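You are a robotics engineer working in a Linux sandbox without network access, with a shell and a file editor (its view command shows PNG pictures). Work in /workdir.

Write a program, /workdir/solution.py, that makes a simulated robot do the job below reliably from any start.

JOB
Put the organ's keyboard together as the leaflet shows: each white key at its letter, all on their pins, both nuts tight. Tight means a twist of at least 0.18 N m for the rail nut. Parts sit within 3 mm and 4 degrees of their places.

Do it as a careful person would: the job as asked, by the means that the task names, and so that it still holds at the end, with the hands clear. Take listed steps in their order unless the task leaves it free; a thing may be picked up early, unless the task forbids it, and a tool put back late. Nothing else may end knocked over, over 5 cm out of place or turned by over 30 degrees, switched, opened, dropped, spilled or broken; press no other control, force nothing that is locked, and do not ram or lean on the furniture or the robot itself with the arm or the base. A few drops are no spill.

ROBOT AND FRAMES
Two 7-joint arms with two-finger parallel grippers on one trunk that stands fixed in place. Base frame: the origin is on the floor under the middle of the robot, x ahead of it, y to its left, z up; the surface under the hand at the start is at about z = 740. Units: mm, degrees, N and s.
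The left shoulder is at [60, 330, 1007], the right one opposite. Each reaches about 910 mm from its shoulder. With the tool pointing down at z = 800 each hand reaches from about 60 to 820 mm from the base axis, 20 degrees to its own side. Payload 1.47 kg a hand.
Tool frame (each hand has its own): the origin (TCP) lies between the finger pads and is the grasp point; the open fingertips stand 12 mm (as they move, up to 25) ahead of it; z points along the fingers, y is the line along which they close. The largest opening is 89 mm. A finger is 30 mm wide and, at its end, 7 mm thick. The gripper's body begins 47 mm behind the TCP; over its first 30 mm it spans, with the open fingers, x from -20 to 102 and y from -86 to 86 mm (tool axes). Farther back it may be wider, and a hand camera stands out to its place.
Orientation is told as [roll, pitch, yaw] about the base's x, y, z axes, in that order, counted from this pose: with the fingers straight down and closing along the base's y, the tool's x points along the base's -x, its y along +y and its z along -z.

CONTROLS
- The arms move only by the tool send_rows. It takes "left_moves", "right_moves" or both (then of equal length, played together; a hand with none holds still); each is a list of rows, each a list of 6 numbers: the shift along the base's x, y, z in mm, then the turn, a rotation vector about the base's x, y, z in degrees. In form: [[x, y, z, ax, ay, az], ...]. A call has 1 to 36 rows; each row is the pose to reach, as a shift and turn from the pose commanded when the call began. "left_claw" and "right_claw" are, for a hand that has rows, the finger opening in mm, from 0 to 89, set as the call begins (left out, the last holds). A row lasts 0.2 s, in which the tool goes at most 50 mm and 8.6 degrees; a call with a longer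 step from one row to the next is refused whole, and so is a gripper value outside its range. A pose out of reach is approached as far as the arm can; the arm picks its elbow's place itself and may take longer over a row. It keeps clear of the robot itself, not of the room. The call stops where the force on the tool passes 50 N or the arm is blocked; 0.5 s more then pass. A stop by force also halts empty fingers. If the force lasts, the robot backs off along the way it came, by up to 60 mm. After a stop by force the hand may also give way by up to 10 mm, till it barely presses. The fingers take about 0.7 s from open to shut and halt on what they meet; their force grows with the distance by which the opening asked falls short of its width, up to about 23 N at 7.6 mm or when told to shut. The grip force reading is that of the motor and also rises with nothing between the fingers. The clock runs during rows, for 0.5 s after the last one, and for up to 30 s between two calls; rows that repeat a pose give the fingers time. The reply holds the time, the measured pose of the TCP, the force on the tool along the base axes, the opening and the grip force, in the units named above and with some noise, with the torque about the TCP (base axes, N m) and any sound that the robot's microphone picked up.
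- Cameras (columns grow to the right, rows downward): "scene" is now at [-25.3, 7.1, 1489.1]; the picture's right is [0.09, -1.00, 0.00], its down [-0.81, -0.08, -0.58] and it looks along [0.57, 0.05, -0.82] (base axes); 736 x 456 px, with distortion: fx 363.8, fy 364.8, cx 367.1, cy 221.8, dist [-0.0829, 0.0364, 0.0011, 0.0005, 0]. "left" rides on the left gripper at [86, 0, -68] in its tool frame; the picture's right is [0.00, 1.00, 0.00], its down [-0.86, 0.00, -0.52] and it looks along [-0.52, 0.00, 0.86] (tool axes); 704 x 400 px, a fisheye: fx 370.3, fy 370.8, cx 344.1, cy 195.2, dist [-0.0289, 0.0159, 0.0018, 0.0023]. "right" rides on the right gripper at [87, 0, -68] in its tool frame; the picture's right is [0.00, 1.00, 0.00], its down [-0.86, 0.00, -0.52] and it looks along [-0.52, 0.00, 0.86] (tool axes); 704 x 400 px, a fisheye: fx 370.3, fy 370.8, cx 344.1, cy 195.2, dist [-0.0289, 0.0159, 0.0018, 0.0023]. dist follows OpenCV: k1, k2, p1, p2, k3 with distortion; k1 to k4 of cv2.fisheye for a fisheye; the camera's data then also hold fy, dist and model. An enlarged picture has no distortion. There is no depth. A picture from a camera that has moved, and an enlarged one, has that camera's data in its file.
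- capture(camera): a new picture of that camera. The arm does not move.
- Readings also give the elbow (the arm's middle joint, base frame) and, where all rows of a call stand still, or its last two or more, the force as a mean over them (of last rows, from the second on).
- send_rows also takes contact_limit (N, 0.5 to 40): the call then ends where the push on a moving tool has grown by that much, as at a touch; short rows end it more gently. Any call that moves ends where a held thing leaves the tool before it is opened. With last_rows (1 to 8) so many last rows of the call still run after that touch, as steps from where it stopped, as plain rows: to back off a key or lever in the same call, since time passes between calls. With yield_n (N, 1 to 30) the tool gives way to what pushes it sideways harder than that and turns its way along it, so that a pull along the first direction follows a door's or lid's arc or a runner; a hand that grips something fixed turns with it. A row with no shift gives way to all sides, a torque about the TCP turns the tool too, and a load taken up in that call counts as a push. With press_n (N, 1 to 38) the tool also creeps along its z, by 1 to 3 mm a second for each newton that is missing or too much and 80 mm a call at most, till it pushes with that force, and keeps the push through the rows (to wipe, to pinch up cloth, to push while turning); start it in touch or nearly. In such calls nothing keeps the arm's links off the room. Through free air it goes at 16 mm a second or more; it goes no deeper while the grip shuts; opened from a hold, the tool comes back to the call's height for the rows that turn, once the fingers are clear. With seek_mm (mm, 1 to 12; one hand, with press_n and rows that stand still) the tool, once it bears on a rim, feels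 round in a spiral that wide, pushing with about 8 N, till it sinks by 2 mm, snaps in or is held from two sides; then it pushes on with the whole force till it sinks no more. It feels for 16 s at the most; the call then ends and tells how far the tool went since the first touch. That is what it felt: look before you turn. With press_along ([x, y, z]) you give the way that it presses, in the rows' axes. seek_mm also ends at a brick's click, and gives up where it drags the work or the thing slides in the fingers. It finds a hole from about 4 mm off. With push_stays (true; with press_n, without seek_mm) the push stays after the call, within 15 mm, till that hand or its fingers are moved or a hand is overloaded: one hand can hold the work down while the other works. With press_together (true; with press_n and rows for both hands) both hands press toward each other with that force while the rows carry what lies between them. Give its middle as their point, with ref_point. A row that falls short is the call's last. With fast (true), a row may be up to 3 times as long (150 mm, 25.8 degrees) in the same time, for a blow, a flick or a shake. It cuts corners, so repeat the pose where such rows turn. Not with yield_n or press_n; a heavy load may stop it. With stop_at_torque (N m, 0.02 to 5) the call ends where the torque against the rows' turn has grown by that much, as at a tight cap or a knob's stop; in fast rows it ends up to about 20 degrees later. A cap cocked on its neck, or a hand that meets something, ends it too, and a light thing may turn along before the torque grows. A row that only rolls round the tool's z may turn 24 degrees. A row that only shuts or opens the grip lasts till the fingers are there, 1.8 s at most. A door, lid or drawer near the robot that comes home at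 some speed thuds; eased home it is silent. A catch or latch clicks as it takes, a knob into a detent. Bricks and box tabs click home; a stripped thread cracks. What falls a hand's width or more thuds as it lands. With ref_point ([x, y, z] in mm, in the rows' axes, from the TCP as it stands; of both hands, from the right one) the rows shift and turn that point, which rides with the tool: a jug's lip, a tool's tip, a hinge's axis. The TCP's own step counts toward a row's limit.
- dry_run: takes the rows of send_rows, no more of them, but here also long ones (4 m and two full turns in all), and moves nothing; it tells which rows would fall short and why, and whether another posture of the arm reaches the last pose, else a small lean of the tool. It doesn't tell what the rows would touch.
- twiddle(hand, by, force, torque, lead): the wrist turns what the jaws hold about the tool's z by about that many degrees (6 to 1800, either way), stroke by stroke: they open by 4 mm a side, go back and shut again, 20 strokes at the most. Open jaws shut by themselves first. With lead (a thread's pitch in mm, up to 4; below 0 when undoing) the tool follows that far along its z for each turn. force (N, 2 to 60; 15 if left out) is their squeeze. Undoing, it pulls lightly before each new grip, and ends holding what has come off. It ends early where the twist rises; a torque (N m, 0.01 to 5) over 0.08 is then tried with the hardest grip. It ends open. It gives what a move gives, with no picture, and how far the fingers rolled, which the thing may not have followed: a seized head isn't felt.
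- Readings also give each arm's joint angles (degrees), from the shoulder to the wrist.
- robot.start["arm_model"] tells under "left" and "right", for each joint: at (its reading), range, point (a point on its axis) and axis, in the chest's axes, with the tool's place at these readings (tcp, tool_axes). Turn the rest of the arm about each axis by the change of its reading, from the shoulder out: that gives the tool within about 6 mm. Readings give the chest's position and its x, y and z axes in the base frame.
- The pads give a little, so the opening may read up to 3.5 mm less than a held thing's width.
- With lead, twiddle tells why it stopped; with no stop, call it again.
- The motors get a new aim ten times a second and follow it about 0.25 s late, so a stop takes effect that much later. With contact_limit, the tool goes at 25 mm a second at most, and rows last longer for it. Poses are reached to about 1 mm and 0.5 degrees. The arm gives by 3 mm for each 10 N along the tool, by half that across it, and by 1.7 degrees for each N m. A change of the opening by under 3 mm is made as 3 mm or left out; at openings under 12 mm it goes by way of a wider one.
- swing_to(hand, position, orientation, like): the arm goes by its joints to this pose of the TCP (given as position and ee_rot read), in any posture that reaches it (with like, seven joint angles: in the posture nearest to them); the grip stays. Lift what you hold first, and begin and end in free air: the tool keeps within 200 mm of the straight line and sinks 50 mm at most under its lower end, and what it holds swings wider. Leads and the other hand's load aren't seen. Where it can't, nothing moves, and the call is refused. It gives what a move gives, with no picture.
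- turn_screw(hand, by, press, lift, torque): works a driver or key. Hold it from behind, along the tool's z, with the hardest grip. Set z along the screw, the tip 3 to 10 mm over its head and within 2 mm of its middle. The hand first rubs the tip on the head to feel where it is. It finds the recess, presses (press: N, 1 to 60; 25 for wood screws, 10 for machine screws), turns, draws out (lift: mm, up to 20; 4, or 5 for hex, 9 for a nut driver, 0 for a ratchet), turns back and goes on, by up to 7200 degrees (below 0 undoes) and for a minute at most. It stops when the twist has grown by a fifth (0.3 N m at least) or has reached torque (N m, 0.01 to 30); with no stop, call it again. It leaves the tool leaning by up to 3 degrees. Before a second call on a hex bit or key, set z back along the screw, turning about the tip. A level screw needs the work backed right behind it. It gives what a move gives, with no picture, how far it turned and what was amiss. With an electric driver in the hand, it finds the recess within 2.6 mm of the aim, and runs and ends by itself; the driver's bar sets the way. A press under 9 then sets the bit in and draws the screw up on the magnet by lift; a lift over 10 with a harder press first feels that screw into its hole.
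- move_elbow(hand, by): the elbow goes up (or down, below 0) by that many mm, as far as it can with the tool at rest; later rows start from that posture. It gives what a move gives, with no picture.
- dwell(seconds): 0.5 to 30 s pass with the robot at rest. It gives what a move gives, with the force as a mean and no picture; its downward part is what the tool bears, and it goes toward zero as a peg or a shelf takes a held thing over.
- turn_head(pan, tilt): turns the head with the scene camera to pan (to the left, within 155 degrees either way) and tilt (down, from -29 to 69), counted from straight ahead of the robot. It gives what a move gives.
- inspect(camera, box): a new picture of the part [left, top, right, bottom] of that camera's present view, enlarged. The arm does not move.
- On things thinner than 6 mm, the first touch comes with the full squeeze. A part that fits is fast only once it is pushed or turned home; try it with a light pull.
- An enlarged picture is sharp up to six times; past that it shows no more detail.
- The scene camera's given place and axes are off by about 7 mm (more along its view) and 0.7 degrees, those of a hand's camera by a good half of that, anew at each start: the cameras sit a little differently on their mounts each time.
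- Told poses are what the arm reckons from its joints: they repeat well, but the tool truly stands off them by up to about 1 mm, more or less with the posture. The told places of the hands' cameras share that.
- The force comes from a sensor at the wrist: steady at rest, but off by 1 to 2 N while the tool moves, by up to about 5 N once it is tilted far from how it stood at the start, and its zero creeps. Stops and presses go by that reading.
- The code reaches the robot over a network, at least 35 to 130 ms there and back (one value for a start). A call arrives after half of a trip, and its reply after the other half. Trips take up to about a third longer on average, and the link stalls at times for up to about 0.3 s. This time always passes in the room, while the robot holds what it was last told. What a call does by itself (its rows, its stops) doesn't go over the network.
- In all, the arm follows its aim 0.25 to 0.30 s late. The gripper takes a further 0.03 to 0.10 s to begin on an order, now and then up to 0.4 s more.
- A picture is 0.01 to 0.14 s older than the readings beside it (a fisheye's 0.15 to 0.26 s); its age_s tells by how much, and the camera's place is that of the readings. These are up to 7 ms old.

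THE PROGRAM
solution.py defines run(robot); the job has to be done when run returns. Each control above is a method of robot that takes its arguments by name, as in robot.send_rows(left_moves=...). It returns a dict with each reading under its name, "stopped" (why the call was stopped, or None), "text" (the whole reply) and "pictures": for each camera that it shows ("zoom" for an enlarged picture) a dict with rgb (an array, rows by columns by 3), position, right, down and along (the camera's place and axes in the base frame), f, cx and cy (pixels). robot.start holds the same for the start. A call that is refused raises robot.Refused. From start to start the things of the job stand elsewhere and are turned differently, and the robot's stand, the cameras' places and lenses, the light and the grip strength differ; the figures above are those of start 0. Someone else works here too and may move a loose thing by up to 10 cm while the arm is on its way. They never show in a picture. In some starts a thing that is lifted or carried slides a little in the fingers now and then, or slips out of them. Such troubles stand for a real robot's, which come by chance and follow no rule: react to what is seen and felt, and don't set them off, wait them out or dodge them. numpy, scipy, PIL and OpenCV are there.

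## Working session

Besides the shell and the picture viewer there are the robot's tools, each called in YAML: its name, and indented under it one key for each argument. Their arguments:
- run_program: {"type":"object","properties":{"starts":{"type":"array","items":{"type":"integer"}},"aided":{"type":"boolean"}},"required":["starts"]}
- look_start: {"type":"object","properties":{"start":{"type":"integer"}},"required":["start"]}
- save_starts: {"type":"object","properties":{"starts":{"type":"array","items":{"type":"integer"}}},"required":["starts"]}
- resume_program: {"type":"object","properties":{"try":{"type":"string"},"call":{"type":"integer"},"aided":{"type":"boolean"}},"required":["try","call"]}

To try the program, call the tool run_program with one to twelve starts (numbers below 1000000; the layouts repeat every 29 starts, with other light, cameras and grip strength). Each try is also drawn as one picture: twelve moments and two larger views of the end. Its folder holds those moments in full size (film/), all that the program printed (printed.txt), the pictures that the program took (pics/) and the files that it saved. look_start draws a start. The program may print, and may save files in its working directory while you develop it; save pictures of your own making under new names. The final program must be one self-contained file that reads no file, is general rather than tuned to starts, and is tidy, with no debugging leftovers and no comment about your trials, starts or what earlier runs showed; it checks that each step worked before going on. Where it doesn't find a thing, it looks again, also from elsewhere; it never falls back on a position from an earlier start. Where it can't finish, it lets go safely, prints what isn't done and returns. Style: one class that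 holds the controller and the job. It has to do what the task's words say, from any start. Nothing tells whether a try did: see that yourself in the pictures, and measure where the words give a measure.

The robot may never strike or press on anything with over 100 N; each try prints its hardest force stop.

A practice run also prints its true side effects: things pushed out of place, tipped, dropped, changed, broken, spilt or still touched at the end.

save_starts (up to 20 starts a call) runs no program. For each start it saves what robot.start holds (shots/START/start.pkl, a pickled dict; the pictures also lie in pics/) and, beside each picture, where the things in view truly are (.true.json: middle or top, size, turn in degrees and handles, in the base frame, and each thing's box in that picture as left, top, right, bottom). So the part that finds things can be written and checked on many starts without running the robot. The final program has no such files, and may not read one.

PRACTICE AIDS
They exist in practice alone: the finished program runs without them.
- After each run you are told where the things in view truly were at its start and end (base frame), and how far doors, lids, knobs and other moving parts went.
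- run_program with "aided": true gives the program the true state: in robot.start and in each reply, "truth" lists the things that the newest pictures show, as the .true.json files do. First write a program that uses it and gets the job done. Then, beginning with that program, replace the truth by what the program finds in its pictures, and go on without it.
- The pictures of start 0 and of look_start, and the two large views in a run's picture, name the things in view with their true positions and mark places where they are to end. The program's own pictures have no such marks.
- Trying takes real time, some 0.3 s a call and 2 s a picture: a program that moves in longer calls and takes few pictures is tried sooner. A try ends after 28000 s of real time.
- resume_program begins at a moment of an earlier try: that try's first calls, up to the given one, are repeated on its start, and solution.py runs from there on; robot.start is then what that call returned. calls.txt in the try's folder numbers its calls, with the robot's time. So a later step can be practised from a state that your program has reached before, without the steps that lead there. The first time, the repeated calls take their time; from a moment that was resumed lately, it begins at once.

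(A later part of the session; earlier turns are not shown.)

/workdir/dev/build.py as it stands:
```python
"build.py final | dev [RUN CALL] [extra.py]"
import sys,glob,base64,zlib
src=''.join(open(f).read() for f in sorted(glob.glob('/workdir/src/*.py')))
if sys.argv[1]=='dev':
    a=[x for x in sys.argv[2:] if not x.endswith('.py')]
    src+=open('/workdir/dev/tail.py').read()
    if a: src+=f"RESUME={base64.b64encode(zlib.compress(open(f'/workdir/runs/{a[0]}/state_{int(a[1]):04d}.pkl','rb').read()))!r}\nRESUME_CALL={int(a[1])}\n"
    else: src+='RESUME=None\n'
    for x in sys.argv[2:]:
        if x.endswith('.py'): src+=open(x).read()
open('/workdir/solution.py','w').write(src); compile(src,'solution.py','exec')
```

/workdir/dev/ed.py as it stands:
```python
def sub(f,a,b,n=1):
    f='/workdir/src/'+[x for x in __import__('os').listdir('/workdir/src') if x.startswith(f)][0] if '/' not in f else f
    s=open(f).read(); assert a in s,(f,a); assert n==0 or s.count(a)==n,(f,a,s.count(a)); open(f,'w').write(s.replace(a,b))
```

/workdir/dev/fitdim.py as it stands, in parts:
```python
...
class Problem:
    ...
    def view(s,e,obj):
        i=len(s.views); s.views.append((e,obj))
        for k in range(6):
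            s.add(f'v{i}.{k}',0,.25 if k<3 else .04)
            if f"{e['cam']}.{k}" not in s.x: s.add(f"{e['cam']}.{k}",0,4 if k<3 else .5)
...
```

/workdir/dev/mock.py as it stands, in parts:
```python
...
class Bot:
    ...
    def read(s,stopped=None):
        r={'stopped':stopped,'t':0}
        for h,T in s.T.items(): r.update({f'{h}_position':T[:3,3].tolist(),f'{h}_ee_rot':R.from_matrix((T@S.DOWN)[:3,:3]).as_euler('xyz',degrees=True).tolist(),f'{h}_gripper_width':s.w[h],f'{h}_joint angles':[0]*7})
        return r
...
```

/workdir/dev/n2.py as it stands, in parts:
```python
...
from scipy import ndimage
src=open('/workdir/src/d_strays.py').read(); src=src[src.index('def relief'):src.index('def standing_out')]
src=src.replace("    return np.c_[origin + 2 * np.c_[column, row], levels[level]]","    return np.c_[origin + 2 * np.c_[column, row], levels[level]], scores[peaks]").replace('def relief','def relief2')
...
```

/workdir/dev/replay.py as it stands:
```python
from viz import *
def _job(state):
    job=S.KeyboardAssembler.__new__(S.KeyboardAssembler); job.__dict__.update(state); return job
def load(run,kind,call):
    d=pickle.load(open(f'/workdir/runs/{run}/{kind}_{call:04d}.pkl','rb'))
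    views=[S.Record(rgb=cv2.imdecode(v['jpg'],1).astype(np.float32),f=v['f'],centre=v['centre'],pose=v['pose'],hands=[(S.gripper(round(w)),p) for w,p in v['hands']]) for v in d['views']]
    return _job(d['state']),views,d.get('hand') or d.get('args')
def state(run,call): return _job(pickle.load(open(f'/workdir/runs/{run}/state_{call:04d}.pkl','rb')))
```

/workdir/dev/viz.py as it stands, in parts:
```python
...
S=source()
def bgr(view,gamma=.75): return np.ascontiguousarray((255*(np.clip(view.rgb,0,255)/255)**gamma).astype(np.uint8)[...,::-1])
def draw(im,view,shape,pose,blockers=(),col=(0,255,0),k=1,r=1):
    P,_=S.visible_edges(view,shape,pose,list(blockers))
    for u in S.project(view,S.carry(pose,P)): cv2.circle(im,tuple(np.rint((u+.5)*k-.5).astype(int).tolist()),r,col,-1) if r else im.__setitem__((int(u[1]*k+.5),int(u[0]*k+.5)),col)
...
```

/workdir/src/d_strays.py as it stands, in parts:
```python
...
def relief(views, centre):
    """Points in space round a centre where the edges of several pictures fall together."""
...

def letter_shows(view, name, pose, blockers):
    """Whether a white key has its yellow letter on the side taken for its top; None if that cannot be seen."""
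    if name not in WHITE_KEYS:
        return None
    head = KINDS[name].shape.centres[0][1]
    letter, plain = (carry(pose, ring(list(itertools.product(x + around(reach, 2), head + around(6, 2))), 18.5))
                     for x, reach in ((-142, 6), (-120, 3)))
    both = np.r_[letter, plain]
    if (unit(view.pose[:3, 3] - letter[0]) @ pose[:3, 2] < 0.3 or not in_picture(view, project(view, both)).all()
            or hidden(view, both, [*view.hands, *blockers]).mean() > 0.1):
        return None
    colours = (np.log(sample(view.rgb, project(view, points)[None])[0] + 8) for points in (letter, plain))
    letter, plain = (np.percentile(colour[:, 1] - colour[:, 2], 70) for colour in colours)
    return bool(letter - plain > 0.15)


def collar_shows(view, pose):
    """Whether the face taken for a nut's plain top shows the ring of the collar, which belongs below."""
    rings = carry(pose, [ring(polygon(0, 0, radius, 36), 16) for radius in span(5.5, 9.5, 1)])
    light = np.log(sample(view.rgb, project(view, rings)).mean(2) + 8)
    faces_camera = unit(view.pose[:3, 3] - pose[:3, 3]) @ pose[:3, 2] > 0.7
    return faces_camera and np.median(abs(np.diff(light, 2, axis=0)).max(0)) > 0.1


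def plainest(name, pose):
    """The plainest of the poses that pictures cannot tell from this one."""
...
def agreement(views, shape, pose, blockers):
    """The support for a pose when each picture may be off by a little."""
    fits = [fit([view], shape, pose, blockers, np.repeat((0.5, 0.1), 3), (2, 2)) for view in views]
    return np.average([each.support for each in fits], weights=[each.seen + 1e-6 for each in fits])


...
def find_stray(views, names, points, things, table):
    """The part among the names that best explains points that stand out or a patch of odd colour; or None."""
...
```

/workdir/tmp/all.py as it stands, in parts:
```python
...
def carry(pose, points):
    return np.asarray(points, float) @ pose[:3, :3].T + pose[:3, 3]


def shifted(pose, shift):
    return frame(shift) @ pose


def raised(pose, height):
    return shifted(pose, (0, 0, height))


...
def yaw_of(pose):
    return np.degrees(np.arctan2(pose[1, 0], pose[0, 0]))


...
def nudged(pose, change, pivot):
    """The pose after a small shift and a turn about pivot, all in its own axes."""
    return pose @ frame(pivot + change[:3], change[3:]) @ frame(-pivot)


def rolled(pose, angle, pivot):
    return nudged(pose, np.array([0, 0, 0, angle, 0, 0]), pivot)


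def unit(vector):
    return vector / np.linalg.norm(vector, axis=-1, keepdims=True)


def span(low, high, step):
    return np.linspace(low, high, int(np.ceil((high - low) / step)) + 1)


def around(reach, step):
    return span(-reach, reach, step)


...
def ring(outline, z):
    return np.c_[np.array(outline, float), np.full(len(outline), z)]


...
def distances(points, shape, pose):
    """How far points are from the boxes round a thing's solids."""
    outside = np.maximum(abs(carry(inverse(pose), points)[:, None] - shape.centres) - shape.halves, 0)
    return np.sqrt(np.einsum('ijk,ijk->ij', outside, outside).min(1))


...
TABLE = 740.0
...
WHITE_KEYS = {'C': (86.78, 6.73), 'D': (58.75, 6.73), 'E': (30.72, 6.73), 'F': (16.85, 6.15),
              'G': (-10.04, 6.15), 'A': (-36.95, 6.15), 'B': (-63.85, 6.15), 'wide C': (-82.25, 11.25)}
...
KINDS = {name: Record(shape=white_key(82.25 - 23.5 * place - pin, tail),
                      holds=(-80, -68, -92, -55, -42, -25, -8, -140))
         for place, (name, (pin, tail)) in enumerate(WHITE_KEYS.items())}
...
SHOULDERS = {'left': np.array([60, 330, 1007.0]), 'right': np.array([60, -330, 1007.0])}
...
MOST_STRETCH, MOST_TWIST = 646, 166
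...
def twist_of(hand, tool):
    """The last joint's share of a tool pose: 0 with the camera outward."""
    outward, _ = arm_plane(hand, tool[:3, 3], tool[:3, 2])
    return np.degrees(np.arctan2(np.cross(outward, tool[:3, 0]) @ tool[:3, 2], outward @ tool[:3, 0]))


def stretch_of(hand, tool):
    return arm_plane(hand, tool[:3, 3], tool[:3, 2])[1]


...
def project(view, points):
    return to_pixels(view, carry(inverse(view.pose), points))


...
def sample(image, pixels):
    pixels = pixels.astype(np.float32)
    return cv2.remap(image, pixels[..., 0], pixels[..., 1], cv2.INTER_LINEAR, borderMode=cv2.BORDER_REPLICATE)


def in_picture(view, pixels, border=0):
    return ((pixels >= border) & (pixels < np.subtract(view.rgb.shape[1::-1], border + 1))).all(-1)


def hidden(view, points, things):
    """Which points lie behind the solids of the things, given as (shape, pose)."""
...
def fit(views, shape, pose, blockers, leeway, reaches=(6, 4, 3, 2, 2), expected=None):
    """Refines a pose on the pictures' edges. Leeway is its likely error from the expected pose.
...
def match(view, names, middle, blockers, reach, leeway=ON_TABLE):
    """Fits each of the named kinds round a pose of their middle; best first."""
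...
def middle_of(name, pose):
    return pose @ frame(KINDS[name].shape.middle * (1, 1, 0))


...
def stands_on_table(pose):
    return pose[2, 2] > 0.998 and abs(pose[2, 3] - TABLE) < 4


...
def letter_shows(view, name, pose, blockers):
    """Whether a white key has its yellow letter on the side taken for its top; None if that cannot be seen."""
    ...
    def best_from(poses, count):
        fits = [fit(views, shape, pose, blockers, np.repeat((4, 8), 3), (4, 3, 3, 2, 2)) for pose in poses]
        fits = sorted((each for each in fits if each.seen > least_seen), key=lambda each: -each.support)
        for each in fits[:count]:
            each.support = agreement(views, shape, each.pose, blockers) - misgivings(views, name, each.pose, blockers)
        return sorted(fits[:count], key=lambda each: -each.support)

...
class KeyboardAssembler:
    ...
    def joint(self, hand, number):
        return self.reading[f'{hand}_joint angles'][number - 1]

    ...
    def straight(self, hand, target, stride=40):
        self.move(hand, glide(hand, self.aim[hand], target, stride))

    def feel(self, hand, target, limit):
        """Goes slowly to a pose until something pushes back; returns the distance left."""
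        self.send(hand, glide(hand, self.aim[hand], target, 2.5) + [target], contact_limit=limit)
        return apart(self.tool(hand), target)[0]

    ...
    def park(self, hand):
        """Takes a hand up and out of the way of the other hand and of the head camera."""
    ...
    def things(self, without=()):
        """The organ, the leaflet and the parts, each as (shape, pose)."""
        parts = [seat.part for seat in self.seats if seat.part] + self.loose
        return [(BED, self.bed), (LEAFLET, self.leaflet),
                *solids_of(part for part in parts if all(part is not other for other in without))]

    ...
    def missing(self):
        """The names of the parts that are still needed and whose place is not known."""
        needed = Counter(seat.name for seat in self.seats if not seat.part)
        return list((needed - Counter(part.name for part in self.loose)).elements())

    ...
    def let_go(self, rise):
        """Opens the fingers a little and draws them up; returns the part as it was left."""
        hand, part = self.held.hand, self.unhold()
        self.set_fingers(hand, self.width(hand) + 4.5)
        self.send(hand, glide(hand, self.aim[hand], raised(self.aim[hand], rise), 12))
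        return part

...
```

View /workdir/runs/033_start62/film.png

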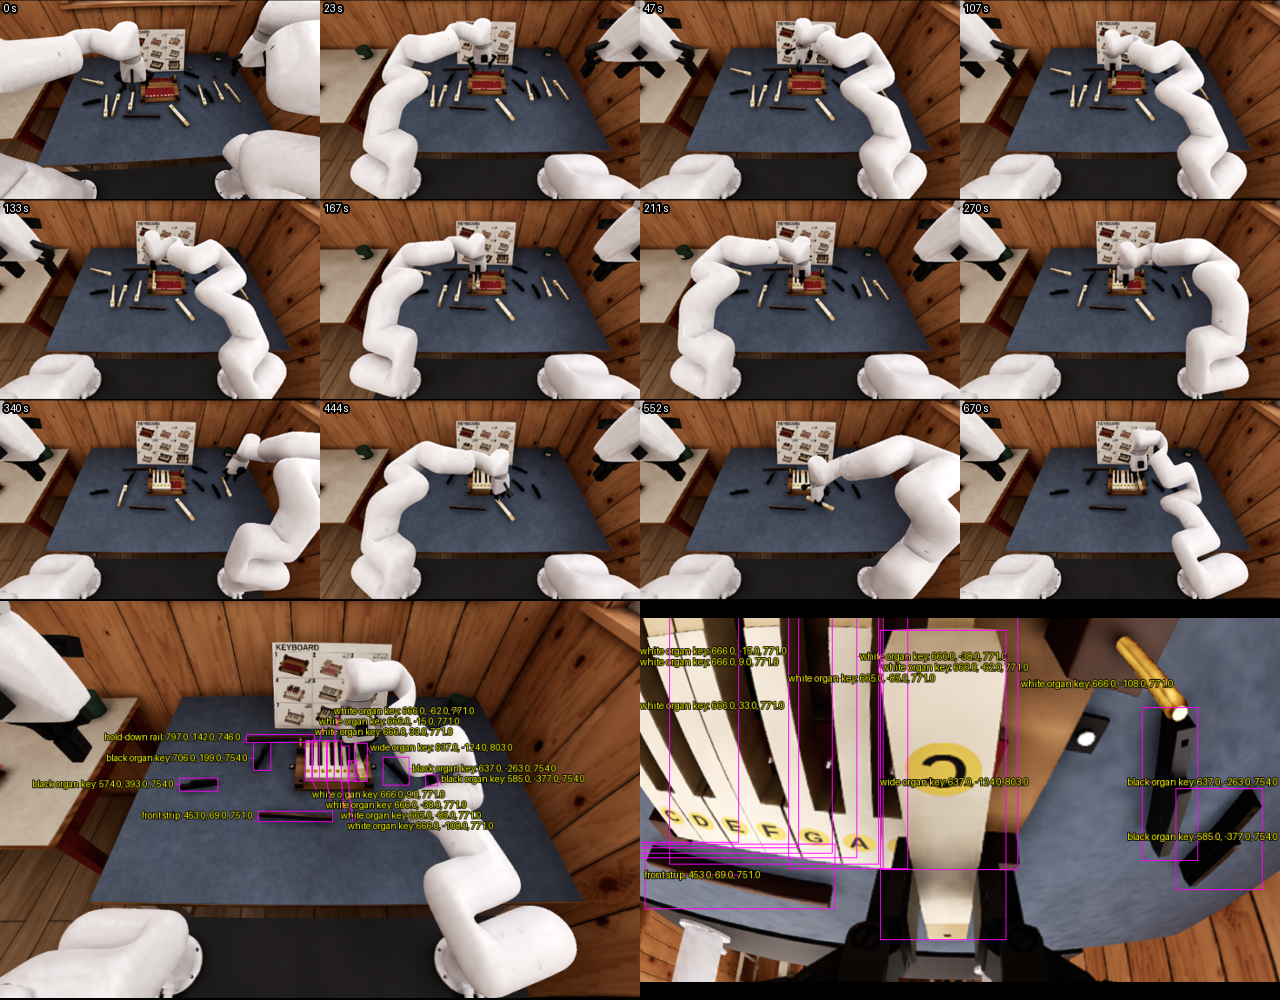

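```bash
cd /workdir; head -n 12 runs/033_start62/log.txt | cut -c1-900; grep -n "key wide C" runs/033_start62/log.txt | head -5; awk '/--- key wide C/{f=1} f' runs/033_start62/log.txt | head -22 | cut -c1-260; sed -n '350,372p' runs/033_start62/calls.txt | cut -c1-330; ls runs/033_start62 | grep -E "0(2[78]|3[05])" | tr '\n' ' '
```

```text
    swing_to 2 left [27, -1, 6, 111, 0, 70, -147] -> [0, -40, 0, 104, 0, 116, 0]
    swing_to 4 right [-62, -33, 38, 116, 19, 91, 152] -> [0, -40, 0, 104, 0, 116, 0]
    swing_to 13 left [0, -40, 0, 104, 0, 116, 0] -> [27, 17, 1, 94, 0, 69, 134]
   fit 0015 bed:0.86
   fit 0017 bed:0.76
   fit 0019 bed:0.83
    move_elbow 20 left [18, 51, 30, 58, -23, 76, -35] -> [23, 49, 21, 58, -16, 75, -38]
[22 t=32 real=48] calibrate: left bed [740.  -50.  740.   -0.2] mount [ 3.5 -0.7 -3.6] [-0.1 -0.4 -0. ]
   fit 0022 bed:0.79
    swing_to 24 left [11, 37, 39, 78, -23, 73, -116] -> [0, -41, 0, 105, 0, 116, 0]
    swing_to 25 right [0, -40, 0, 104, 0, 116, 0] -> [20, 10, 5, 102, -1, 67, -133]
   fit 0027 bed:0.79
156:--- key wide C (call 227)
163:key wide C: the wide C part slipped out of the fingers
164:--- key wide C (call 237)
191:key wide C: the wide C part has slid too far in the fingers
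192:--- key wide C (call 287)
--- key wide C (call 227)
   fit 0229 wide C:0.93
[234 t=450 real=669] measure_held: [ 0.5  0.5 -0.8 -0.   0.2  0.3]
[234 t=450 real=669] pick_up: wide C left side 0 hold -140 pitch 8 open 32 twist 106 direct True dw -0.0 [30, 43, 18, 83, -6, 58, -103]
   fit 0234 ?:0.88
    move_elbow 235 left [30, 43, 18, 83, -6, 58, -103] -> [30, 43, 18, 83, -6, 58, -103]
   STOP 236 454.6 stopped in row 12 (left hand): the held thing left the tool; the commanded pose is now the [470.4, -124.1, 827.2] [260.2, -329.9, 1236.9]
key wide C: the wide C part slipped out of the fingers
--- key wide C (call 237)
    swing_to 240 left [43, 28, 6, 84, -1, 67, -40] -> [0, -41, 0, 105, 0, 116, 0]
    swing_to 241 right [0, -40, 0, 104, 0, 116, 0] -> [18, -22, 1, 129, 0, 73, 4]
[249 t=468 real=719] scan: SCAN [ 472. -187.] found wide C[451, -184, 749]0.86 missing []
   fit 0251 wide C:0.72
[256 t=504 real=752] measure_held: [ 0.6  0.7 -0.1  0.   0.   0.1]
[256 t=504 real=752] pick_up: wide C right side 0 hold -80 pitch 0 open 32 twist -50 direct True dw -0.0 [27, 4, -8, 140, 2, 36, -51]
   fit 0256 ?:0.68 ?:0.68 ?:0.68 ?:0.68 ?:0.68
[258 t=509 real=760] measure_held: [ 0.   0.1 -0.  -0.   0.   0. ]
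[258 t=509 real=761] bed_in: [ 0.5 -0.5  0.6 -0.  -0.3 -0. ]
   fit 0258 ?:0.71 ?:0.69 ?:0.71 ?:0.58 ?:0.71 bed:0.78
[263 t=515 real=769] settle: [ 0.7  0.3  0.   0.7 -0.7  0.2]
[265 t=518 real=772] feel: left 14.5 F [-0.1, 0.5, 0.1] stop False
[267 t=521 real=777] feel: left 5.6 F [-0.4, 0.2, -0.3] stop False
350 640.5 s send_rows
351 640.7 s inspect
352 643.8 s send_rows
353 645.0 s send_rows
354 645.1 s inspect
355 647.4 s send_rows
356 649.0 s send_rows
357 649.8 s send_rows
358 651.1 s send_rows
359 652.4 s send_rows
360 653.2 s send_rows
361 654.6 s send_rows
362 655.9 s send_rows
363 657.2 s send_rows
364 658.5 s send_rows
365 659.9 s send_rows
366 661.4 s send_rows
367 662.7 s send_rows
368 664.0 s send_rows
369 665.3 s send_rows
370 666.6 s send_rows
371 669.9 s send_rows
fit_0027.jpg fit_0270.jpg fit_0273.jpg fit_0284.jpg fit_0287.jpg fit_0302.jpg fit_0304.jpg fit_0351.jpg fit_0354.jpg state_0287.pkl state_0354.pkl state_0356.pkl state_0358.pkl state_0359.pkl view_0027.pkl view_0270.pkl view_0273.pkl view_0284.pkl view_0287.pkl view_0302.pkl view_0304.pkl view_0351.pkl view_0354.pkl 
```

```bash
cd /workdir/dev; cat > r1.py <<'E'
from replay import *
run='033_start62'
j,views,(centre,)=load(run,'scan',249)
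pose=[p for p in load(run,'view',251)[0].loose if p.name=='wide C'][0].pose
sh=S.KINDS['wide C'].shape
print(S.yaw_of(pose),S.carry(pose,sh.middle))
flip=S.nudged(pose,np.array([0,0,0,0,0,180.]),sh.middle)
j2,(v2,),h=load(run,'view',251)
ims=[]
for v in views+[v2]:
    print([S.letter_shows(v,'wide C',p,j.things()) for p in (pose,flip)],[round(S.fit([v],sh,p,j.things(),S.ON_TABLE).support,2) for p in (pose,flip)])
for v in (views[0],views[2],v2):
    im=bgr(v); draw(im,v,sh,pose); c=S.project(v,S.carry(pose,sh.middle)).astype(int); r=170 if v is not v2 else 350
    im=cv2.copyMakeBorder(im,400,400,400,400,0); ims.append(cv2.resize(im[c[1]+400-r:c[1]+400+r,c[0]+400-r:c[0]+400+r],(450,450)))
cv2.imwrite('../tmp/a.jpg',np.hstack(ims))
for c in (354,356,358):
    s=state(run,c); print(c,s.aim['right'][:3,3],s.aim['right'][:3,2],s.reading['right_joint angles'],S.twist_of('right',s.aim['right']),S.stretch_of('right',s.aim['right']),[ (h,p[:3,3],round(S.twist_of(h,p))) for h,p in s.failed])
E
python3 r1.py
```

```text
70.01798688512076 [ 451.13 -183.59  749.2 ]
[True, True] [np.float64(0.64), np.float64(0.78)]
[True, True] [np.float64(0.84), np.float64(0.97)]
[True, True] [np.float64(0.86), np.float64(0.98)]
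[True, True] [np.float64(0.76), np.float64(0.87)]
[True, True] [np.float64(0.61), np.float64(0.68)]
354 [ 667.38 -131.3   837.69] [-0.34 -0.   -0.94] [17.2, 72.9, -6.7, 21.6, 11.1, 104.3, 15.1] 17.543016676553073 653.9465224484916 []
356 [ 644.9 -130.1  853.5] [-0.32 -0.04 -0.95] [16.7, 84.1, -8.9, -2.6, 12.9, 116.9, 12.0] 12.231115305915727 633.0134400169356 [('right', array([ 460.92, -116.93,  814.23]), -30)]
358 [ 644.7 -129.9  854.7] [-0.32 -0.04 -0.95] [16.8, 84.1, -9.0, -2.7, 12.8, 117.1, 11.3] 11.579332783764645 632.855877658279 [('right', array([ 460.92, -116.93,  814.23]), -30), ('right', array([ 499.26, -116.88,  814.23]), -59)]
```

View /workdir/tmp/a.jpg

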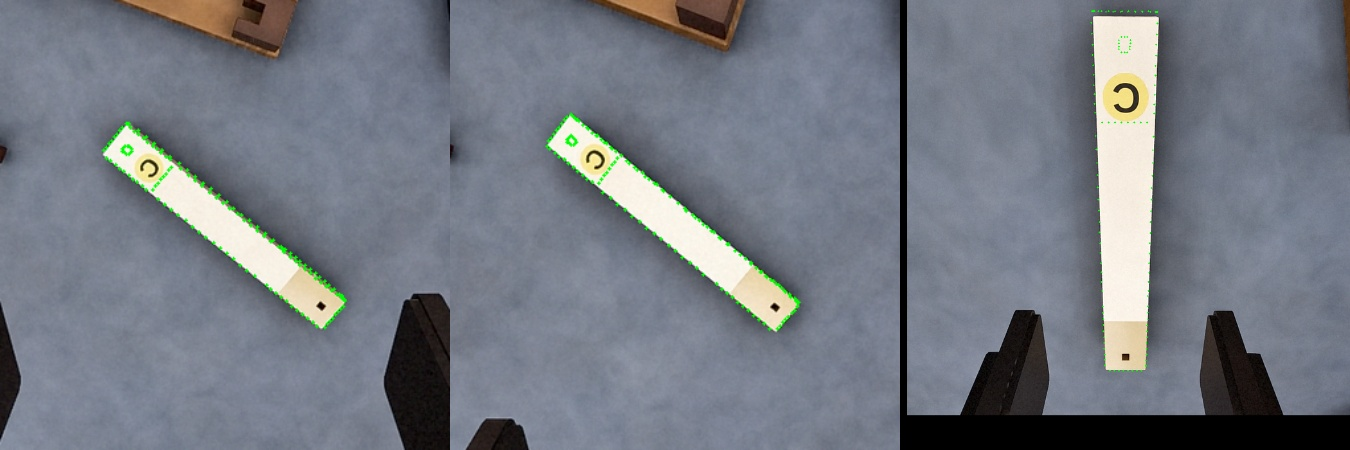

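```bash
cd /workdir/dev; cat > r2.py <<'E'
from replay import *
import re
# yellowness of letter, plain and tail patches over many sight views and scans
def yel(view,name,pose):
    head=S.KINDS[name].shape.centres[0][1]; out=[]
    for x,y,rx,ry in ((-142,head,6,6),(-120,head,3,6),(-9,0,6,4)):
        p=S.carry(pose,S.ring(list(S.itertools.product(x+S.around(rx,2),y+S.around(ry,2))),18.5))
        px=S.project(view,p)
        if not S.in_picture(view,px).all() or S.hidden(view,p,view.hands).mean()>.1: out.append(np.nan); continue
        c=np.log(S.sample(view.rgb,px[None])[0]+8); out.append(np.percentile(c[:,1]-c[:,2],70))
    return out
rows=[]
for f in sorted(glob.glob('/workdir/runs/03[23]*/log.txt')+glob.glob('/workdir/runs/02[89]*/log.txt')):
    run=f.split('/')[-2]; L=open(f).read().split('\n'); mine=[]
    for l in L:
        m=re.match(r'   fit (\d+) ((?:[A-G]|wide C):.*)',l)
        if not m: continue
        try: j,(v,),hand=load(run,'view',int(m.group(1)))
        except Exception: continue
        if j.held: continue
        ws=[p for p in j.loose if p.name in S.WHITE_KEYS]
        tool=j.tool(hand)[:3,3]; p=min(ws,key=lambda p:S.distances(tool[None],S.KINDS[p.name].shape,p.pose)[0])
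        if not S.stands_on_table(p.pose): continue
        r=S.match(v,[p.name],S.middle_of(p.name,p.pose),j.things([p]),(9,9,3))[0]
        mine.append(yel(v,p.name,r.pose))
    a=np.array(mine); print(run[4:],len(a),'letter-plain min %.2f'%np.nanmin(a[:,0]-a[:,1]),'letter-tail min %.2f'%np.nanmin(a[:,0]-a[:,2]),'tail-plain max %.2f'%np.nanmax(a[:,2]-a[:,1]),'nan',np.isnan(a).sum(0),flush=True)
E
timeout 560 python3 r2.py; python3 - <<'E'
import pickle,glob
d=pickle.load(open(sorted(glob.glob('/workdir/shots/*/start.pkl'))[0],'rb'))
m=d['arm_model']['right']
print([ (j['range']) for j in (m['joints'] if 'joints' in m else m)] if True else '')
E
```

```text
start30 8 letter-plain min 0.56 letter-tail min 0.32 tail-plain max 0.27 nan [0 0 0]
start31 12 letter-plain min 0.48 letter-tail min 0.20 tail-plain max 0.28 nan [0 0 0]
start34 8 letter-plain min 0.54 letter-tail min 0.23 tail-plain max 0.31 nan [0 0 0]
start36 9 letter-plain min 0.48 letter-tail min 0.22 tail-plain max 0.28 nan [0 0 0]
start37 9 letter-plain min 0.54 letter-tail min 0.29 tail-plain max 0.29 nan [0 0 0]
start38 9 letter-plain min 0.53 letter-tail min 0.32 tail-plain max 0.27 nan [0 0 0]
start40 11 letter-plain min 0.60 letter-tail min 0.31 tail-plain max 0.30 nan [0 0 0]
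start41 8 letter-plain min 0.57 letter-tail min 0.27 tail-plain max 0.32 nan [0 0 0]
start42 8 letter-plain min 0.62 letter-tail min 0.29 tail-plain max 0.33 nan [0 0 0]
start43 9 letter-plain min 0.50 letter-tail min 0.27 tail-plain max 0.27 nan [0 0 0]
start44 8 letter-plain min 0.57 letter-tail min 0.35 tail-plain max 0.27 nan [0 0 0]
start47 8 letter-plain min 0.57 letter-tail min 0.29 tail-plain max 0.28 nan [0 0 0]
start29 11 letter-plain min 0.50 letter-tail min 0.25 tail-plain max 0.25 nan [0 0 0]
start32 8 letter-plain min 0.56 letter-tail min 0.25 tail-plain max 0.34 nan [0 0 0]
start33 8 letter-plain min 0.50 letter-tail min 0.33 tail-plain max 0.28 nan [0 0 0]
start35 9 letter-plain min 0.59 letter-tail min 0.28 tail-plain max 0.31 nan [0 0 0]
start39 8 letter-plain min 0.51 letter-tail min 0.20 tail-plain max 0.32 nan [0 0 0]
start45 8 letter-plain min 0.47 letter-tail min 0.30 tail-plain max 0.30 nan [0 0 0]
start46 9 letter-plain min 0.49 letter-tail min 0.32 tail-plain max 0.28 nan [0 0 0]
start48 12 letter-plain min 0.47 letter-tail min 0.25 tail-plain max 0.31 nan [0 0 0]
start58 9 letter-plain min 0.48 letter-tail min 0.18 tail-plain max 0.31 nan [0 0 0]
start59 8 letter-plain min 0.51 letter-tail min 0.30 tail-plain max 0.28 nan [0 0 0]
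start60 8 letter-plain min 0.44 letter-tail min 0.29 tail-plain max 0.28 nan [0 0 0]
start61 8 letter-plain min 0.53 letter-tail min 0.31 tail-plain max 0.25 nan [0 0 0]
start62 10 letter-plain min 0.19 letter-tail min -0.42 tail-plain max 0.61 nan [0 0 0]
start63 9 letter-plain min 0.53 letter-tail min 0.24 tail-plain max 0.29 nan [0 0 0]
start64 8 letter-plain min 0.47 letter-tail min 0.24 tail-plain max 0.28 nan [0 0 0]
start65 9 letter-plain min 0.59 letter-tail min 0.29 tail-plain max 0.30 nan [0 0 0]
start66 8 letter-plain min 0.60 letter-tail min 0.28 tail-plain max 0.32 nan [0 0 0]
start67 10 letter-plain min 0.49 letter-tail min 0.25 tail-plain max 0.26 nan [0 0 0]
start68 8 letter-plain min 0.55 letter-tail min 0.26 tail-plain max 0.29 nan [0 0 0]
start69 9 letter-plain min 0.52 letter-tail min 0.34 tail-plain max 0.27 nan [0 0 0]Traceback (most recent call last):
  File "<stdin>", line 4, in <module>
TypeError: string indices must be integers, not 'str'
```

```bash
cd /workdir/dev; python3 - <<'E'
from ed import sub
s=open('/workdir/src/d_strays.py').read()
a=s.index('def letter_shows'); b=s.index('def collar_shows')
s=s[:a]+'''def letter_shows(view, name, pose, blockers):
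    """Whether a white key has its yellow letter where it belongs; None if that cannot be seen.

    The letter is yellower than the white beside it, and than the bare wood at the key's other end.
    """
    if name not in WHITE_KEYS or unit(view.pose[:3, 3] - pose[:3, 3]) @ pose[:3, 2] < 0.3:
        return None

    def yellowness(xs, ys):
        points = carry(pose, ring(list(itertools.product(xs, ys)), 18.5))
        pixels = project(view, points)
        if not in_picture(view, pixels).all() or hidden(view, points, [*view.hands, *blockers]).mean() > 0.1:
            return None
        colours = np.log(sample(view.rgb, pixels[None])[0] + 8)
        return np.percentile(colours[:, 1] - colours[:, 2], 70)

    head = KINDS[name].shape.centres[0][1] + around(6, 2)
    letter, white = yellowness(span(-148, -136, 2), head), yellowness(span(-123, -117, 2), head)
    wood = yellowness(span(-15, -3, 2), around(4, 2))
    if letter is None or white is None:
        return None
    return bool(letter > white + 0.15 and (wood is None or letter > wood))


'''+s[b:]
open('/workdir/src/d_strays.py','w').write(s)
E
cat > r3.py <<'E'
from replay import *
run='033_start62'
j,views,(centre,)=load(run,'scan',249)
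oldfit=S.misgivings
def mis(views,name,pose,bl):
    r=oldfit(views,name,pose,bl); print('   ',round(S.yaw_of(pose)),S.carry(pose,S.KINDS[name].shape.middle).round(),pose[2,:3].round(1),round(S.agreement(views,S.KINDS[name].shape,pose,bl),2),round(r,2)); return r
S.misgivings=mis
o=S.fit_anyhow
def fa(v,n,row,l,b): print('row',row[:3,3],S.yaw_of(row),l); return o(v,n,row,l,b)
S.fit_anyhow=fa
b=S.find_stray(views,j.missing(),S.relief(views,centre),j.things(),j.table); print(b.name,S.yaw_of(b.pose),b.support)
E
python3 r3.py; python3 - <<'E'
import pickle,glob
d=pickle.load(open(sorted(glob.glob('/workdir/shots/*/start.pkl'))[0],'rb'))
m=d['arm_model']['right']; print(m.keys()); print({k:v for k,v in m.items() if k=='range'} or [ (k,v['range']) for k,v in m.items() if isinstance(v,dict) and 'range' in v])
E
```

```text
row [ 460.51 -181.08  757.66] 76.73085539099264 161.06428814889944
    70 [ 451. -184.  747.] [ 0. -0. -1.] 0.86 0.04
    70 [ 451. -184.  748.] [ 0. -0.  1.] 0.76 0.3
    -109 [ 452. -185.  753.] [ 0.1  0.  -1. ] 0.6 0.04
    -110 [ 448. -183.  748.] [-0.  -0.3  0.9] 0.52 0.01
    -109 [ 452. -184.  754.] [ 0.1 -0.   1. ] 0.51 -0.05
    -110 [ 448. -183.  749.] [-0.   0.3 -1. ] 0.5 0.21
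    70 [ 449. -183.  749.] [0.  0.3 1. ] 0.5 0.38
    -110 [ 454. -184.  754.] [-0.   0.3  0.9] 0.47 -0.1
    70 [ 451. -184.  748.] [ 0.  0. -1.] 0.86 0.05
    70 [ 451. -184.  748.] [ 0.  0. -1.] 0.86 0.04
wide C 69.90769274202843 0.8193030059125902
dict_keys(['at', 'range', 'point', 'axis', 'slides', 'tcp', 'tool_axes'])
{'range': [[-175.0, 175.0], [-116.0, 118.0], [-175.0, 175.0], [-3.0, 181.0], [-175.0, 175.0], [-95.0, 178.0], [-175.0, 175.0]]}
```

```bash
cd /workdir/dev; python3 - <<'E'
from ed import sub
sub('d_s','''                          + [rolled(found.pose, roll, shape.middle) for roll in (-15, 15)], 2)
''','''                          + [rolled(found.pose, roll, shape.middle) for roll in (-15, 15)], 2)
        fits += best_from([nudged(found.pose, np.r_[0, 0, 0, 180 * axis], shape.middle) for axis in np.eye(3)], 3)
''')
sub('b_','''def tool_pose(hand, position, pointing, twist):''','''def within_reach(hand, tool):
    """The pose drawn toward the shoulder as far as it takes to keep the elbow from passing straight."""
    inward = unit(SHOULDERS[hand] - carry(tool, (0, 0, -247)))
    return shifted(tool, inward * max(0, stretch_of(hand, tool) - MOST_STRETCH - 3))


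def tool_pose(hand, position, pointing, twist):''')
sub('f_','''            batch = poses[first:first + 36]
''','''            batch = [within_reach(hand, pose) for pose in poses[first:first + 36]]
''')
sub('f_','''            if stopped:
                break
        if stopped and self.held:''','''            if stopped or distance > 10 or angle > 4:
                break
        if stopped and self.held:''')
sub('f_','''        """Undoes a drifted elbow or a wrist bent backward, which would run the joints into their limits.
''','''        """Undoes a drifted elbow or a joint bent backward, which would run the joints into their limits.
''')
sub('f_','''        if abs(self.joint(hand, 3)) > 40:
''','''        if abs(self.joint(hand, 3)) > 40 or self.joint(hand, 4) < 24:
''')
sub('f_','''            hand = self.held.hand
            self.feel(hand, raised(self.aim[hand], TABLE + 10 - self.aim[hand][2, 3]), 2.5)
            self.let_go(45)
        for hand in SHOULDERS:
            self.park(hand)
''','''            hand = self.held.hand
            with contextlib.suppress(*self.setbacks):
                self.feel(hand, raised(self.aim[hand], TABLE + 10 - self.aim[hand][2, 3]), 2.5)
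        if self.held:
            self.let_go(45)
        for hand in SHOULDERS:
            with contextlib.suppress(*self.setbacks):
                self.park(hand)
''')
E
python3 r3.py | tail -5; python3 r1.py | head -6; python3 build.py dev 033_start62 356
```

```text
    70 [ 451. -184.  748.] [ 0.  0. -1.] 0.86 0.04
    -110 [ 451. -184.  748.] [-0.  0.  1.] 0.89 -0.1
    -110 [ 451. -184.  748.] [-0. -0. -1.] 0.86 0.04
    70 [ 451. -184.  748.] [ 0. -0.  1.] 0.76 0.3
wide C -110.09284141469065 0.9855458666264617
70.01798688512076 [ 451.13 -183.59  749.2 ]
[False, True] [np.float64(0.64), np.float64(0.78)]
[False, True] [np.float64(0.84), np.float64(0.97)]
[False, True] [np.float64(0.86), np.float64(0.98)]
[False, True] [np.float64(0.76), np.float64(0.87)]
[False, True] [np.float64(0.61), np.float64(0.68)]
```

resume_program:
  try: "033_start62"
  call: 356

```text
start 62: the program ran to its end; ended at 1709 s after 500 calls; force stops 0; side effects: none; picture: runs/034_start62/film.png
truly, at the start (base frame, mm): white organ key middle [595.0, -332.0, 749.0], turned -91.0 degrees; black organ key middle [574.0, 393.0, 754.0], turned 10.0 degrees; white organ key middle [545.0, 295.0, 749.0], turned -83.0 degrees; black organ key middle [706.0, 199.0, 754.0], turned -108.0 degrees; white organ key middle [586.0, 137.0, 749.0], turned -94.0 degrees; white organ key middle [596.0, -545.0, 749.0], turned 103.0 degrees; black organ key middle [637.0, -263.0, 754.0], turned -60.0 degrees; white organ key middle [769.0, 433.0, 749.0], turned -20.0 degrees; black organ key middle [585.0, -377.0, 754.0], turned -80.0 degrees; white organ key middle [626.0, -452.0, 749.0], turned -86.0 degrees; black organ key middle [788.0, -301.0, 754.0], turned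 150.0 degrees; white organ key middle [544.0, 234.0, 749.0], turned 84.0 degrees; wide organ key middle [444.0, -152.0, 749.0], turned 121.0 degrees; front strip middle [453.0, 69.0, 751.0], turned -94.0 degrees; hold-down rail middle [797.0, 142.0, 746.0], turned -87.0 degrees; rail nut middle [870.0, -304.0, 748.0], turned -48.0 degrees
truly, at the end (base frame, mm): white organ key middle [666.0, 33.0, 771.0], turned -90.0 degrees; black organ key middle [691.0, -73.0, 776.0], turned -90.0 degrees; white organ key middle [666.0, 9.0, 771.0], turned -90.0 degrees; black organ key middle [691.0, 23.0, 776.0], turned -90.0 degrees; white organ key middle [666.0, -15.0, 771.0], turned -90.0 degrees; white organ key middle [666.0, -38.0, 771.0], turned -90.0 degrees; black organ key middle [691.0, -5.0, 776.0], turned -90.0 degrees; white organ key middle [666.0, -62.0, 771.0], turned -90.0 degrees; black organ key middle [691.0, -46.0, 776.0], turned -90.0 degrees; white organ key middle [665.0, -85.0, 771.0], turned -90.0 degrees; black organ key middle [691.0, -100.0, 776.0], turned -90.0 degrees; white organ key middle [666.0, -108.0, 771.0], turned -90.0 degrees; wide organ key middle [666.0, -132.0, 771.0], turned -90.0 degrees; front strip middle [571.0, -50.0, 763.0], turned -90.0 degrees; hold-down rail middle [724.0, -50.0, 788.0], turned 90.0 degrees; rail nut middle [724.0, -162.0, 802.0], turned 7.0 degrees
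```

```bash
cd /workdir; head -24 runs/034_start62/log.txt | cut -c1-200; cat dev/brief.py; python3 dev/brief.py 033 | grep -v "wide C: the right hand did not" | cut -c1-170 | head -120
```

```text
--- key wide C (call 356)
    swing_to 359 right [17, 82, -9, 0, 13, 118, 12] -> [17, 56, 1, 46, 3, 96, 12]
[361 t=656 real=577] measure_held: [-0. -0. -0.  0. -0. -0.]
   fit 0361 ?:0.73 ?:0.72 ?:0.73 ?:0.73 ?:0.73
[364 t=664 real=586] feel: left 1.7 F [-0.3, 0.1, 0.1] stop False
[366 t=667 real=588] put_down: PUT wide C[460, -120, 749]0.00
key wide C: the wide C part does not lie as it was seen
--- key wide C (call 368)
   fit 0368 wide C:0.74
[377 t=677 real=621] scan: SCAN [ 460. -120.] found wide C[461, -118, 749]0.92 missing []
   fit 0379 wide C:0.90 strip:0.00
[384 t=712 real=646] measure_held: [ 0.5  0.8 -0.3  0.  -0.1  0.3]
[384 t=712 real=646] pick_up: wide C right side 0 hold -80 pitch 0 open 32 twist 148 direct True dw -0.0 [7, 12, 21, 131, -6, 38, 152]
   fit 0384 ?:0.80
    move_elbow 385 right [7, 12, 21, 131, -6, 38, 152] -> [7, 12, 21, 131, -6, 38, 152]
[387 t=719 real=656] measure_held: [ 0.1  0.1 -0.2 -0.   0.   0. ]
[387 t=719 real=657] bed_in: [ 0.7 -0.6  0.8 -0.1 -0.3 -0.1]
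   fit 0387 ?:0.74 ?:0.75 ?:0.75 ?:0.75 ?:0.75 bed:0.81
[390 t=724 real=661] settle: [-0.1  0.   0.1 -0.1 -0.4 -0.1]
[391 t=726 real=664] feel: left 0.1 F [-0.5, -0.1, 1.2] stop False
[392 t=726 real=665] measure_held: [ 0.1 -0.  -0.2  0.   0.1 -0. ]
   fit 0392 ?:0.81
[394 t=729 real=667] let_go: [ 0.3 -1.4 10.5  0.3 -2.4  9.1]
[396 t=734 real=671] feel: left 6.4 F [-0.4, 0.1, 0.5] stop True
import sys,re,glob
for run in [r for a in sys.argv[1:] for r in sorted(glob.glob(f'/workdir/runs/{a}*'))]:
    print('=====',run[14:]); last=shown=prev=None; H=[]; R=[]; tries={}
    for l in open(f'{run}/log.txt'):
        l=l.rstrip(); s=re.sub(r' t=\d+ real=\d+','',l)
        if l.startswith('---'): seat=l; continue
        if 'pick_up:' in l: last=re.sub(r'pick_up: |\[[-\d, ]+\]$','',s); continue
        if 'height_at' in l: H.append(float(l.split()[-1])); continue
        if 'RESIST' in l: R.append(l.split()[-3]); continue
        if 'settle:' in l: tries[last]=tries.get(last,0)+1; continue
        if 'get_bearings' in l:
            if not l.endswith('[]'): print(l[l.index('clutter'):])
            continue
        if l.startswith('[') and not any(w in l for w in ('SCAN','HANDED','PUT','DRAG')) or l.startswith('   fit') or 'move_elbow' in l or 'swing_to' in l or 'left the tool' in l or 'HEARD' in l: continue
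        if l==prev: continue
        prev=l
        if last!=shown and not l.startswith('END'): print('  ',last); shown=last
        print(re.sub(r'scan: |put_down: |hand_over: | \[[-\d, ]+\] \[[-\d, ]+\]$| missing \[\]','',s)[:170])
    print('touch',min(H,default=0),max(H,default=0),'resist',*R,'pecks',[(k.split(' side')[0],v) for k,v in tries.items() if v>1])
===== 033_start58
   [236] wide C right side 0 hold -80 pitch 0 open 32 twist 2 direct False dw 0.0 
[243] PUT wide C[459, -121, 749]0.00
   [388] black right side 0 hold -8 pitch 8 open 21 twist -35 direct False dw 0.3 
[394] PUT black[460, -120, 754]0.00
   [607] nut right side 0 hold 0 pitch 16 open 34 twist -4 direct True dw -0.0 
right nut: the right hand did not arrive: it fell short
END 708 real=1818
touch -0.3 0.8 resist 18 17 4 5 pecks [('[455] rail left', 2)]
===== 033_start59
   [459] nut right side 0 hold 0 pitch 25 open 34 twist 0 direct False dw 0.8 
[466] PUT nut[459, -120, 748]0.00
   [587] nut right side 0 hold 0 pitch 45 open 34 twist 29 direct False dw 0.8 
[594] PUT nut[460, -120, 748]0.00
END 701 real=1720
touch -0.3 0.9 resist 112 26 5 5 pecks [('[238] wide C right', 2), ('[477] nut left', 2)]
===== 033_start60
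   [365] black right side 0 hold -8 pitch 0 open 21 twist -54 direct False dw 0.3 
[372] PUT black[461, -120, 754]0.00
   [470] nut right side 0 hold 0 pitch 25 open 34 twist 1 direct False dw -0.2 
[477] PUT nut[460, -120, 748]0.00
END 686 real=1697
touch -0.7 0.7 resist 111 26 6 8 pecks [('[88] E left', 2)]
===== 033_start61
   [360] black right side 0 hold -8 pitch 0 open 21 twist -60 direct False dw 0.5 
[367] PUT black[460, -120, 754]0.00
   [404] strip left side 0 hold 0 pitch 0 open 19 twist -38 direct True dw -0.1 
[426] drag: DRAG rail[802, 242, 745]0.83
hold-down rail: no hand could get round the rail part
[435] SCAN [802. 242.] found rail[794, 200, 746]0.82
[441] drag: DRAG rail[794, 200, 745]0.82
hold-down rail: no hand could get round the rail part
[450] SCAN [794. 200.] found rail[820, 72, 746]0.87
[453] drag: DRAG rail[820, 72, 746]0.87
hold-down rail: no hand could get round the rail part
[462] SCAN [820.  72.] found rail[803, 171, 746]0.83
[468] drag: DRAG rail[803, 171, 745]0.83
hold-down rail: no hand could get round the rail part
[477] SCAN [803. 171.] found rail[786, 72, 746]0.82
[480] drag: DRAG rail[786, 72, 746]0.82
hold-down rail: no hand could get round the rail part
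[489] SCAN [786.  72.] found rail[794, 116, 746]0.88
[492] drag: DRAG rail[794, 116, 746]0.88
hold-down rail: no hand could get round the rail part
[501] SCAN [794. 116.] found rail[801, 159, 746]0.85
   [509] rail left side 0 hold 25 pitch 55 open 43 twist 92 direct False dw 0.3 
[518] PUT rail[460, 119, 746]0.00
   [557] nut right side 0 hold 0 pitch 0 open 34 twist 9 direct False dw 0.8 
[564] PUT nut[460, -120, 748]0.00
   [677] nut right side 0 hold 0 pitch 35 open 34 twist -30 direct False dw -0.2 
[684] PUT nut[460, -120, 748]0.00
END 794 real=2237
touch -1.1 0.9 resist 111 25 5 7 pecks []
===== 033_start62
   [234] wide C left side 0 hold -140 pitch 8 open 32 twist 106 direct True dw -0.0 
key wide C: the wide C part slipped out of the fingers
[249] SCAN [ 472. -187.] found wide C[451, -184, 749]0.86
   [256] wide C right side 0 hold -80 pitch 0 open 32 twist -50 direct True dw -0.0 
key wide C: the wide C part has slid too far in the fingers
[295] PUT wide C[460, -120, 749]0.00
   [302] wide C right side 0 hold -80 pitch 0 open 32 twist -33 direct True dw -0.0 
key wide C: the wide C part has slid too far in the fingers
Giving up: the key wide C could not be fitted. Not done: key wide C, black key 1, black key 2, black key 3, black key 4, black key 5, front strip, hold-down rail, left nu
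END 372 real=1014
touch -1.7 0.6 resist pecks [('[256] wide C right', 2), ('[302] wide C right', 4)]
===== 033_start63
   [147] G left side 0 hold -80 pitch 0 open 21 twist 25 direct True dw -0.3 
key A: the fingers closed to 0.0 mm, not on the A part
[184] SCAN [ 633. -318.] found A[571, -361, 749]0.97
   [453] nut right side 0 hold 0 pitch 0 open 34 twist 12 direct False dw 0.7 
[461] PUT nut[461, -121, 748]0.00
END 671 real=1716
touch -1.5 0.7 resist 111 1 5 7 pecks []
===== 033_start64
   [409] rail left side 0 hold 0 pitch 8 open 43 twist -68 direct False dw 0.5 
[417] PUT rail[460, 120, 746]0.00
END 658 real=1622
touch -0.4 0.6 resist 60 23 5 6 pecks [('[300] black right', 2)]
===== 033_start65
   [64] D left side 0 hold -80 pitch 0 open 22 twist 15 direct True dw -0.3 
key E: a finger landed on something by the E part
[97] SCAN [587. 335.] found E[640, 355, 749]0.84
   [377] black right side 0 hold -8 pitch 0 open 21 twist -59 direct False dw 0.2 
[383] PUT black[460, -120, 754]0.00
   [476] nut right side 0 hold 0 pitch 0 open 34 twist 21 direct False dw 0.6 
[483] PUT nut[460, -120, 748]0.00
END 689 real=1766
touch -0.3 0.6 resist 112 1 5 7 pecks [('[238] wide C left', 2), ('[273] black left', 2)]
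===== 033_start66
   [350] black right side 0 hold -8 pitch 0 open 21 twist 32 direct False dw 0.2 
[357] PUT black[460, -119, 754]0.00
   [452] nut right side 0 hold 0 pitch 0 open 34 twist 22 direct False dw -0.1 
[459] PUT nut[460, -120, 748]0.00
END 671 real=1682
touch -0.7 0.2 resist 112 25 4 6 pecks [('[215] wide C left', 2)]
===== 033_start67
   [71] D left side 0 hold -80 pitch 0 open 22 twist 11 direct False dw -0.3 
[79] PUT D[460, 160, 749]0.00
   [137] F right side 0 hold -140 pitch 0 open 32 twist 121 direct True dw -0.1 
key G: the G part slipped out of the fingers
[176] SCAN [443. 556.] found G[445, 562, 749]0.92
   [374] black right side 0 hold -88 pitch 8 open 21 twist 7 direct True dw -0.1 
[397] drag: DRAG black[866, -109, 752]0.69
black key 5: no hand could get round the black part
[407] SCAN [ 866. -109.] found black[860, -107, 745]up[-0. -1. -0.]0.71
   [414] black right side 1 hold -98 pitch 35 open 54 twist -59 direct False dw 0.1 
[421] PUT [ 460.3 -119.7  745.2]
[433] SCAN [ 460. -120.] found black[460, -119, 744]up[-0. -1. -0.]0.73
   [443] black left side 1 hold -60 pitch 0 open 38 twist 132 direct False dw 0.1 
[453] HANDED to right side 0 hold 2
black key 5: the black part slipped out of the fingers
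[467] SCAN [ 467. -112.] found black[472, -85, 754]0.76
   [555] nut right side 0 hold 0 pitch 16 open 34 twist 2 direct False dw 0.6 
[562] PUT nut[460, -119, 748]0.00
END 774 real=2081
touch -0.2 0.8 resist 113 57 24 7 6 pecks [('[315] black left', 2)]
===== 033_start68
   [341] black right side 0 hold 2 pitch 0 open 21 twist -8 direct False dw 0.1 
[348] PUT black[461, -120, 754]0.00
   [385] strip left side 0 hold 0 pitch 0 open 19 twist 118 direct True dw 0.0 
```

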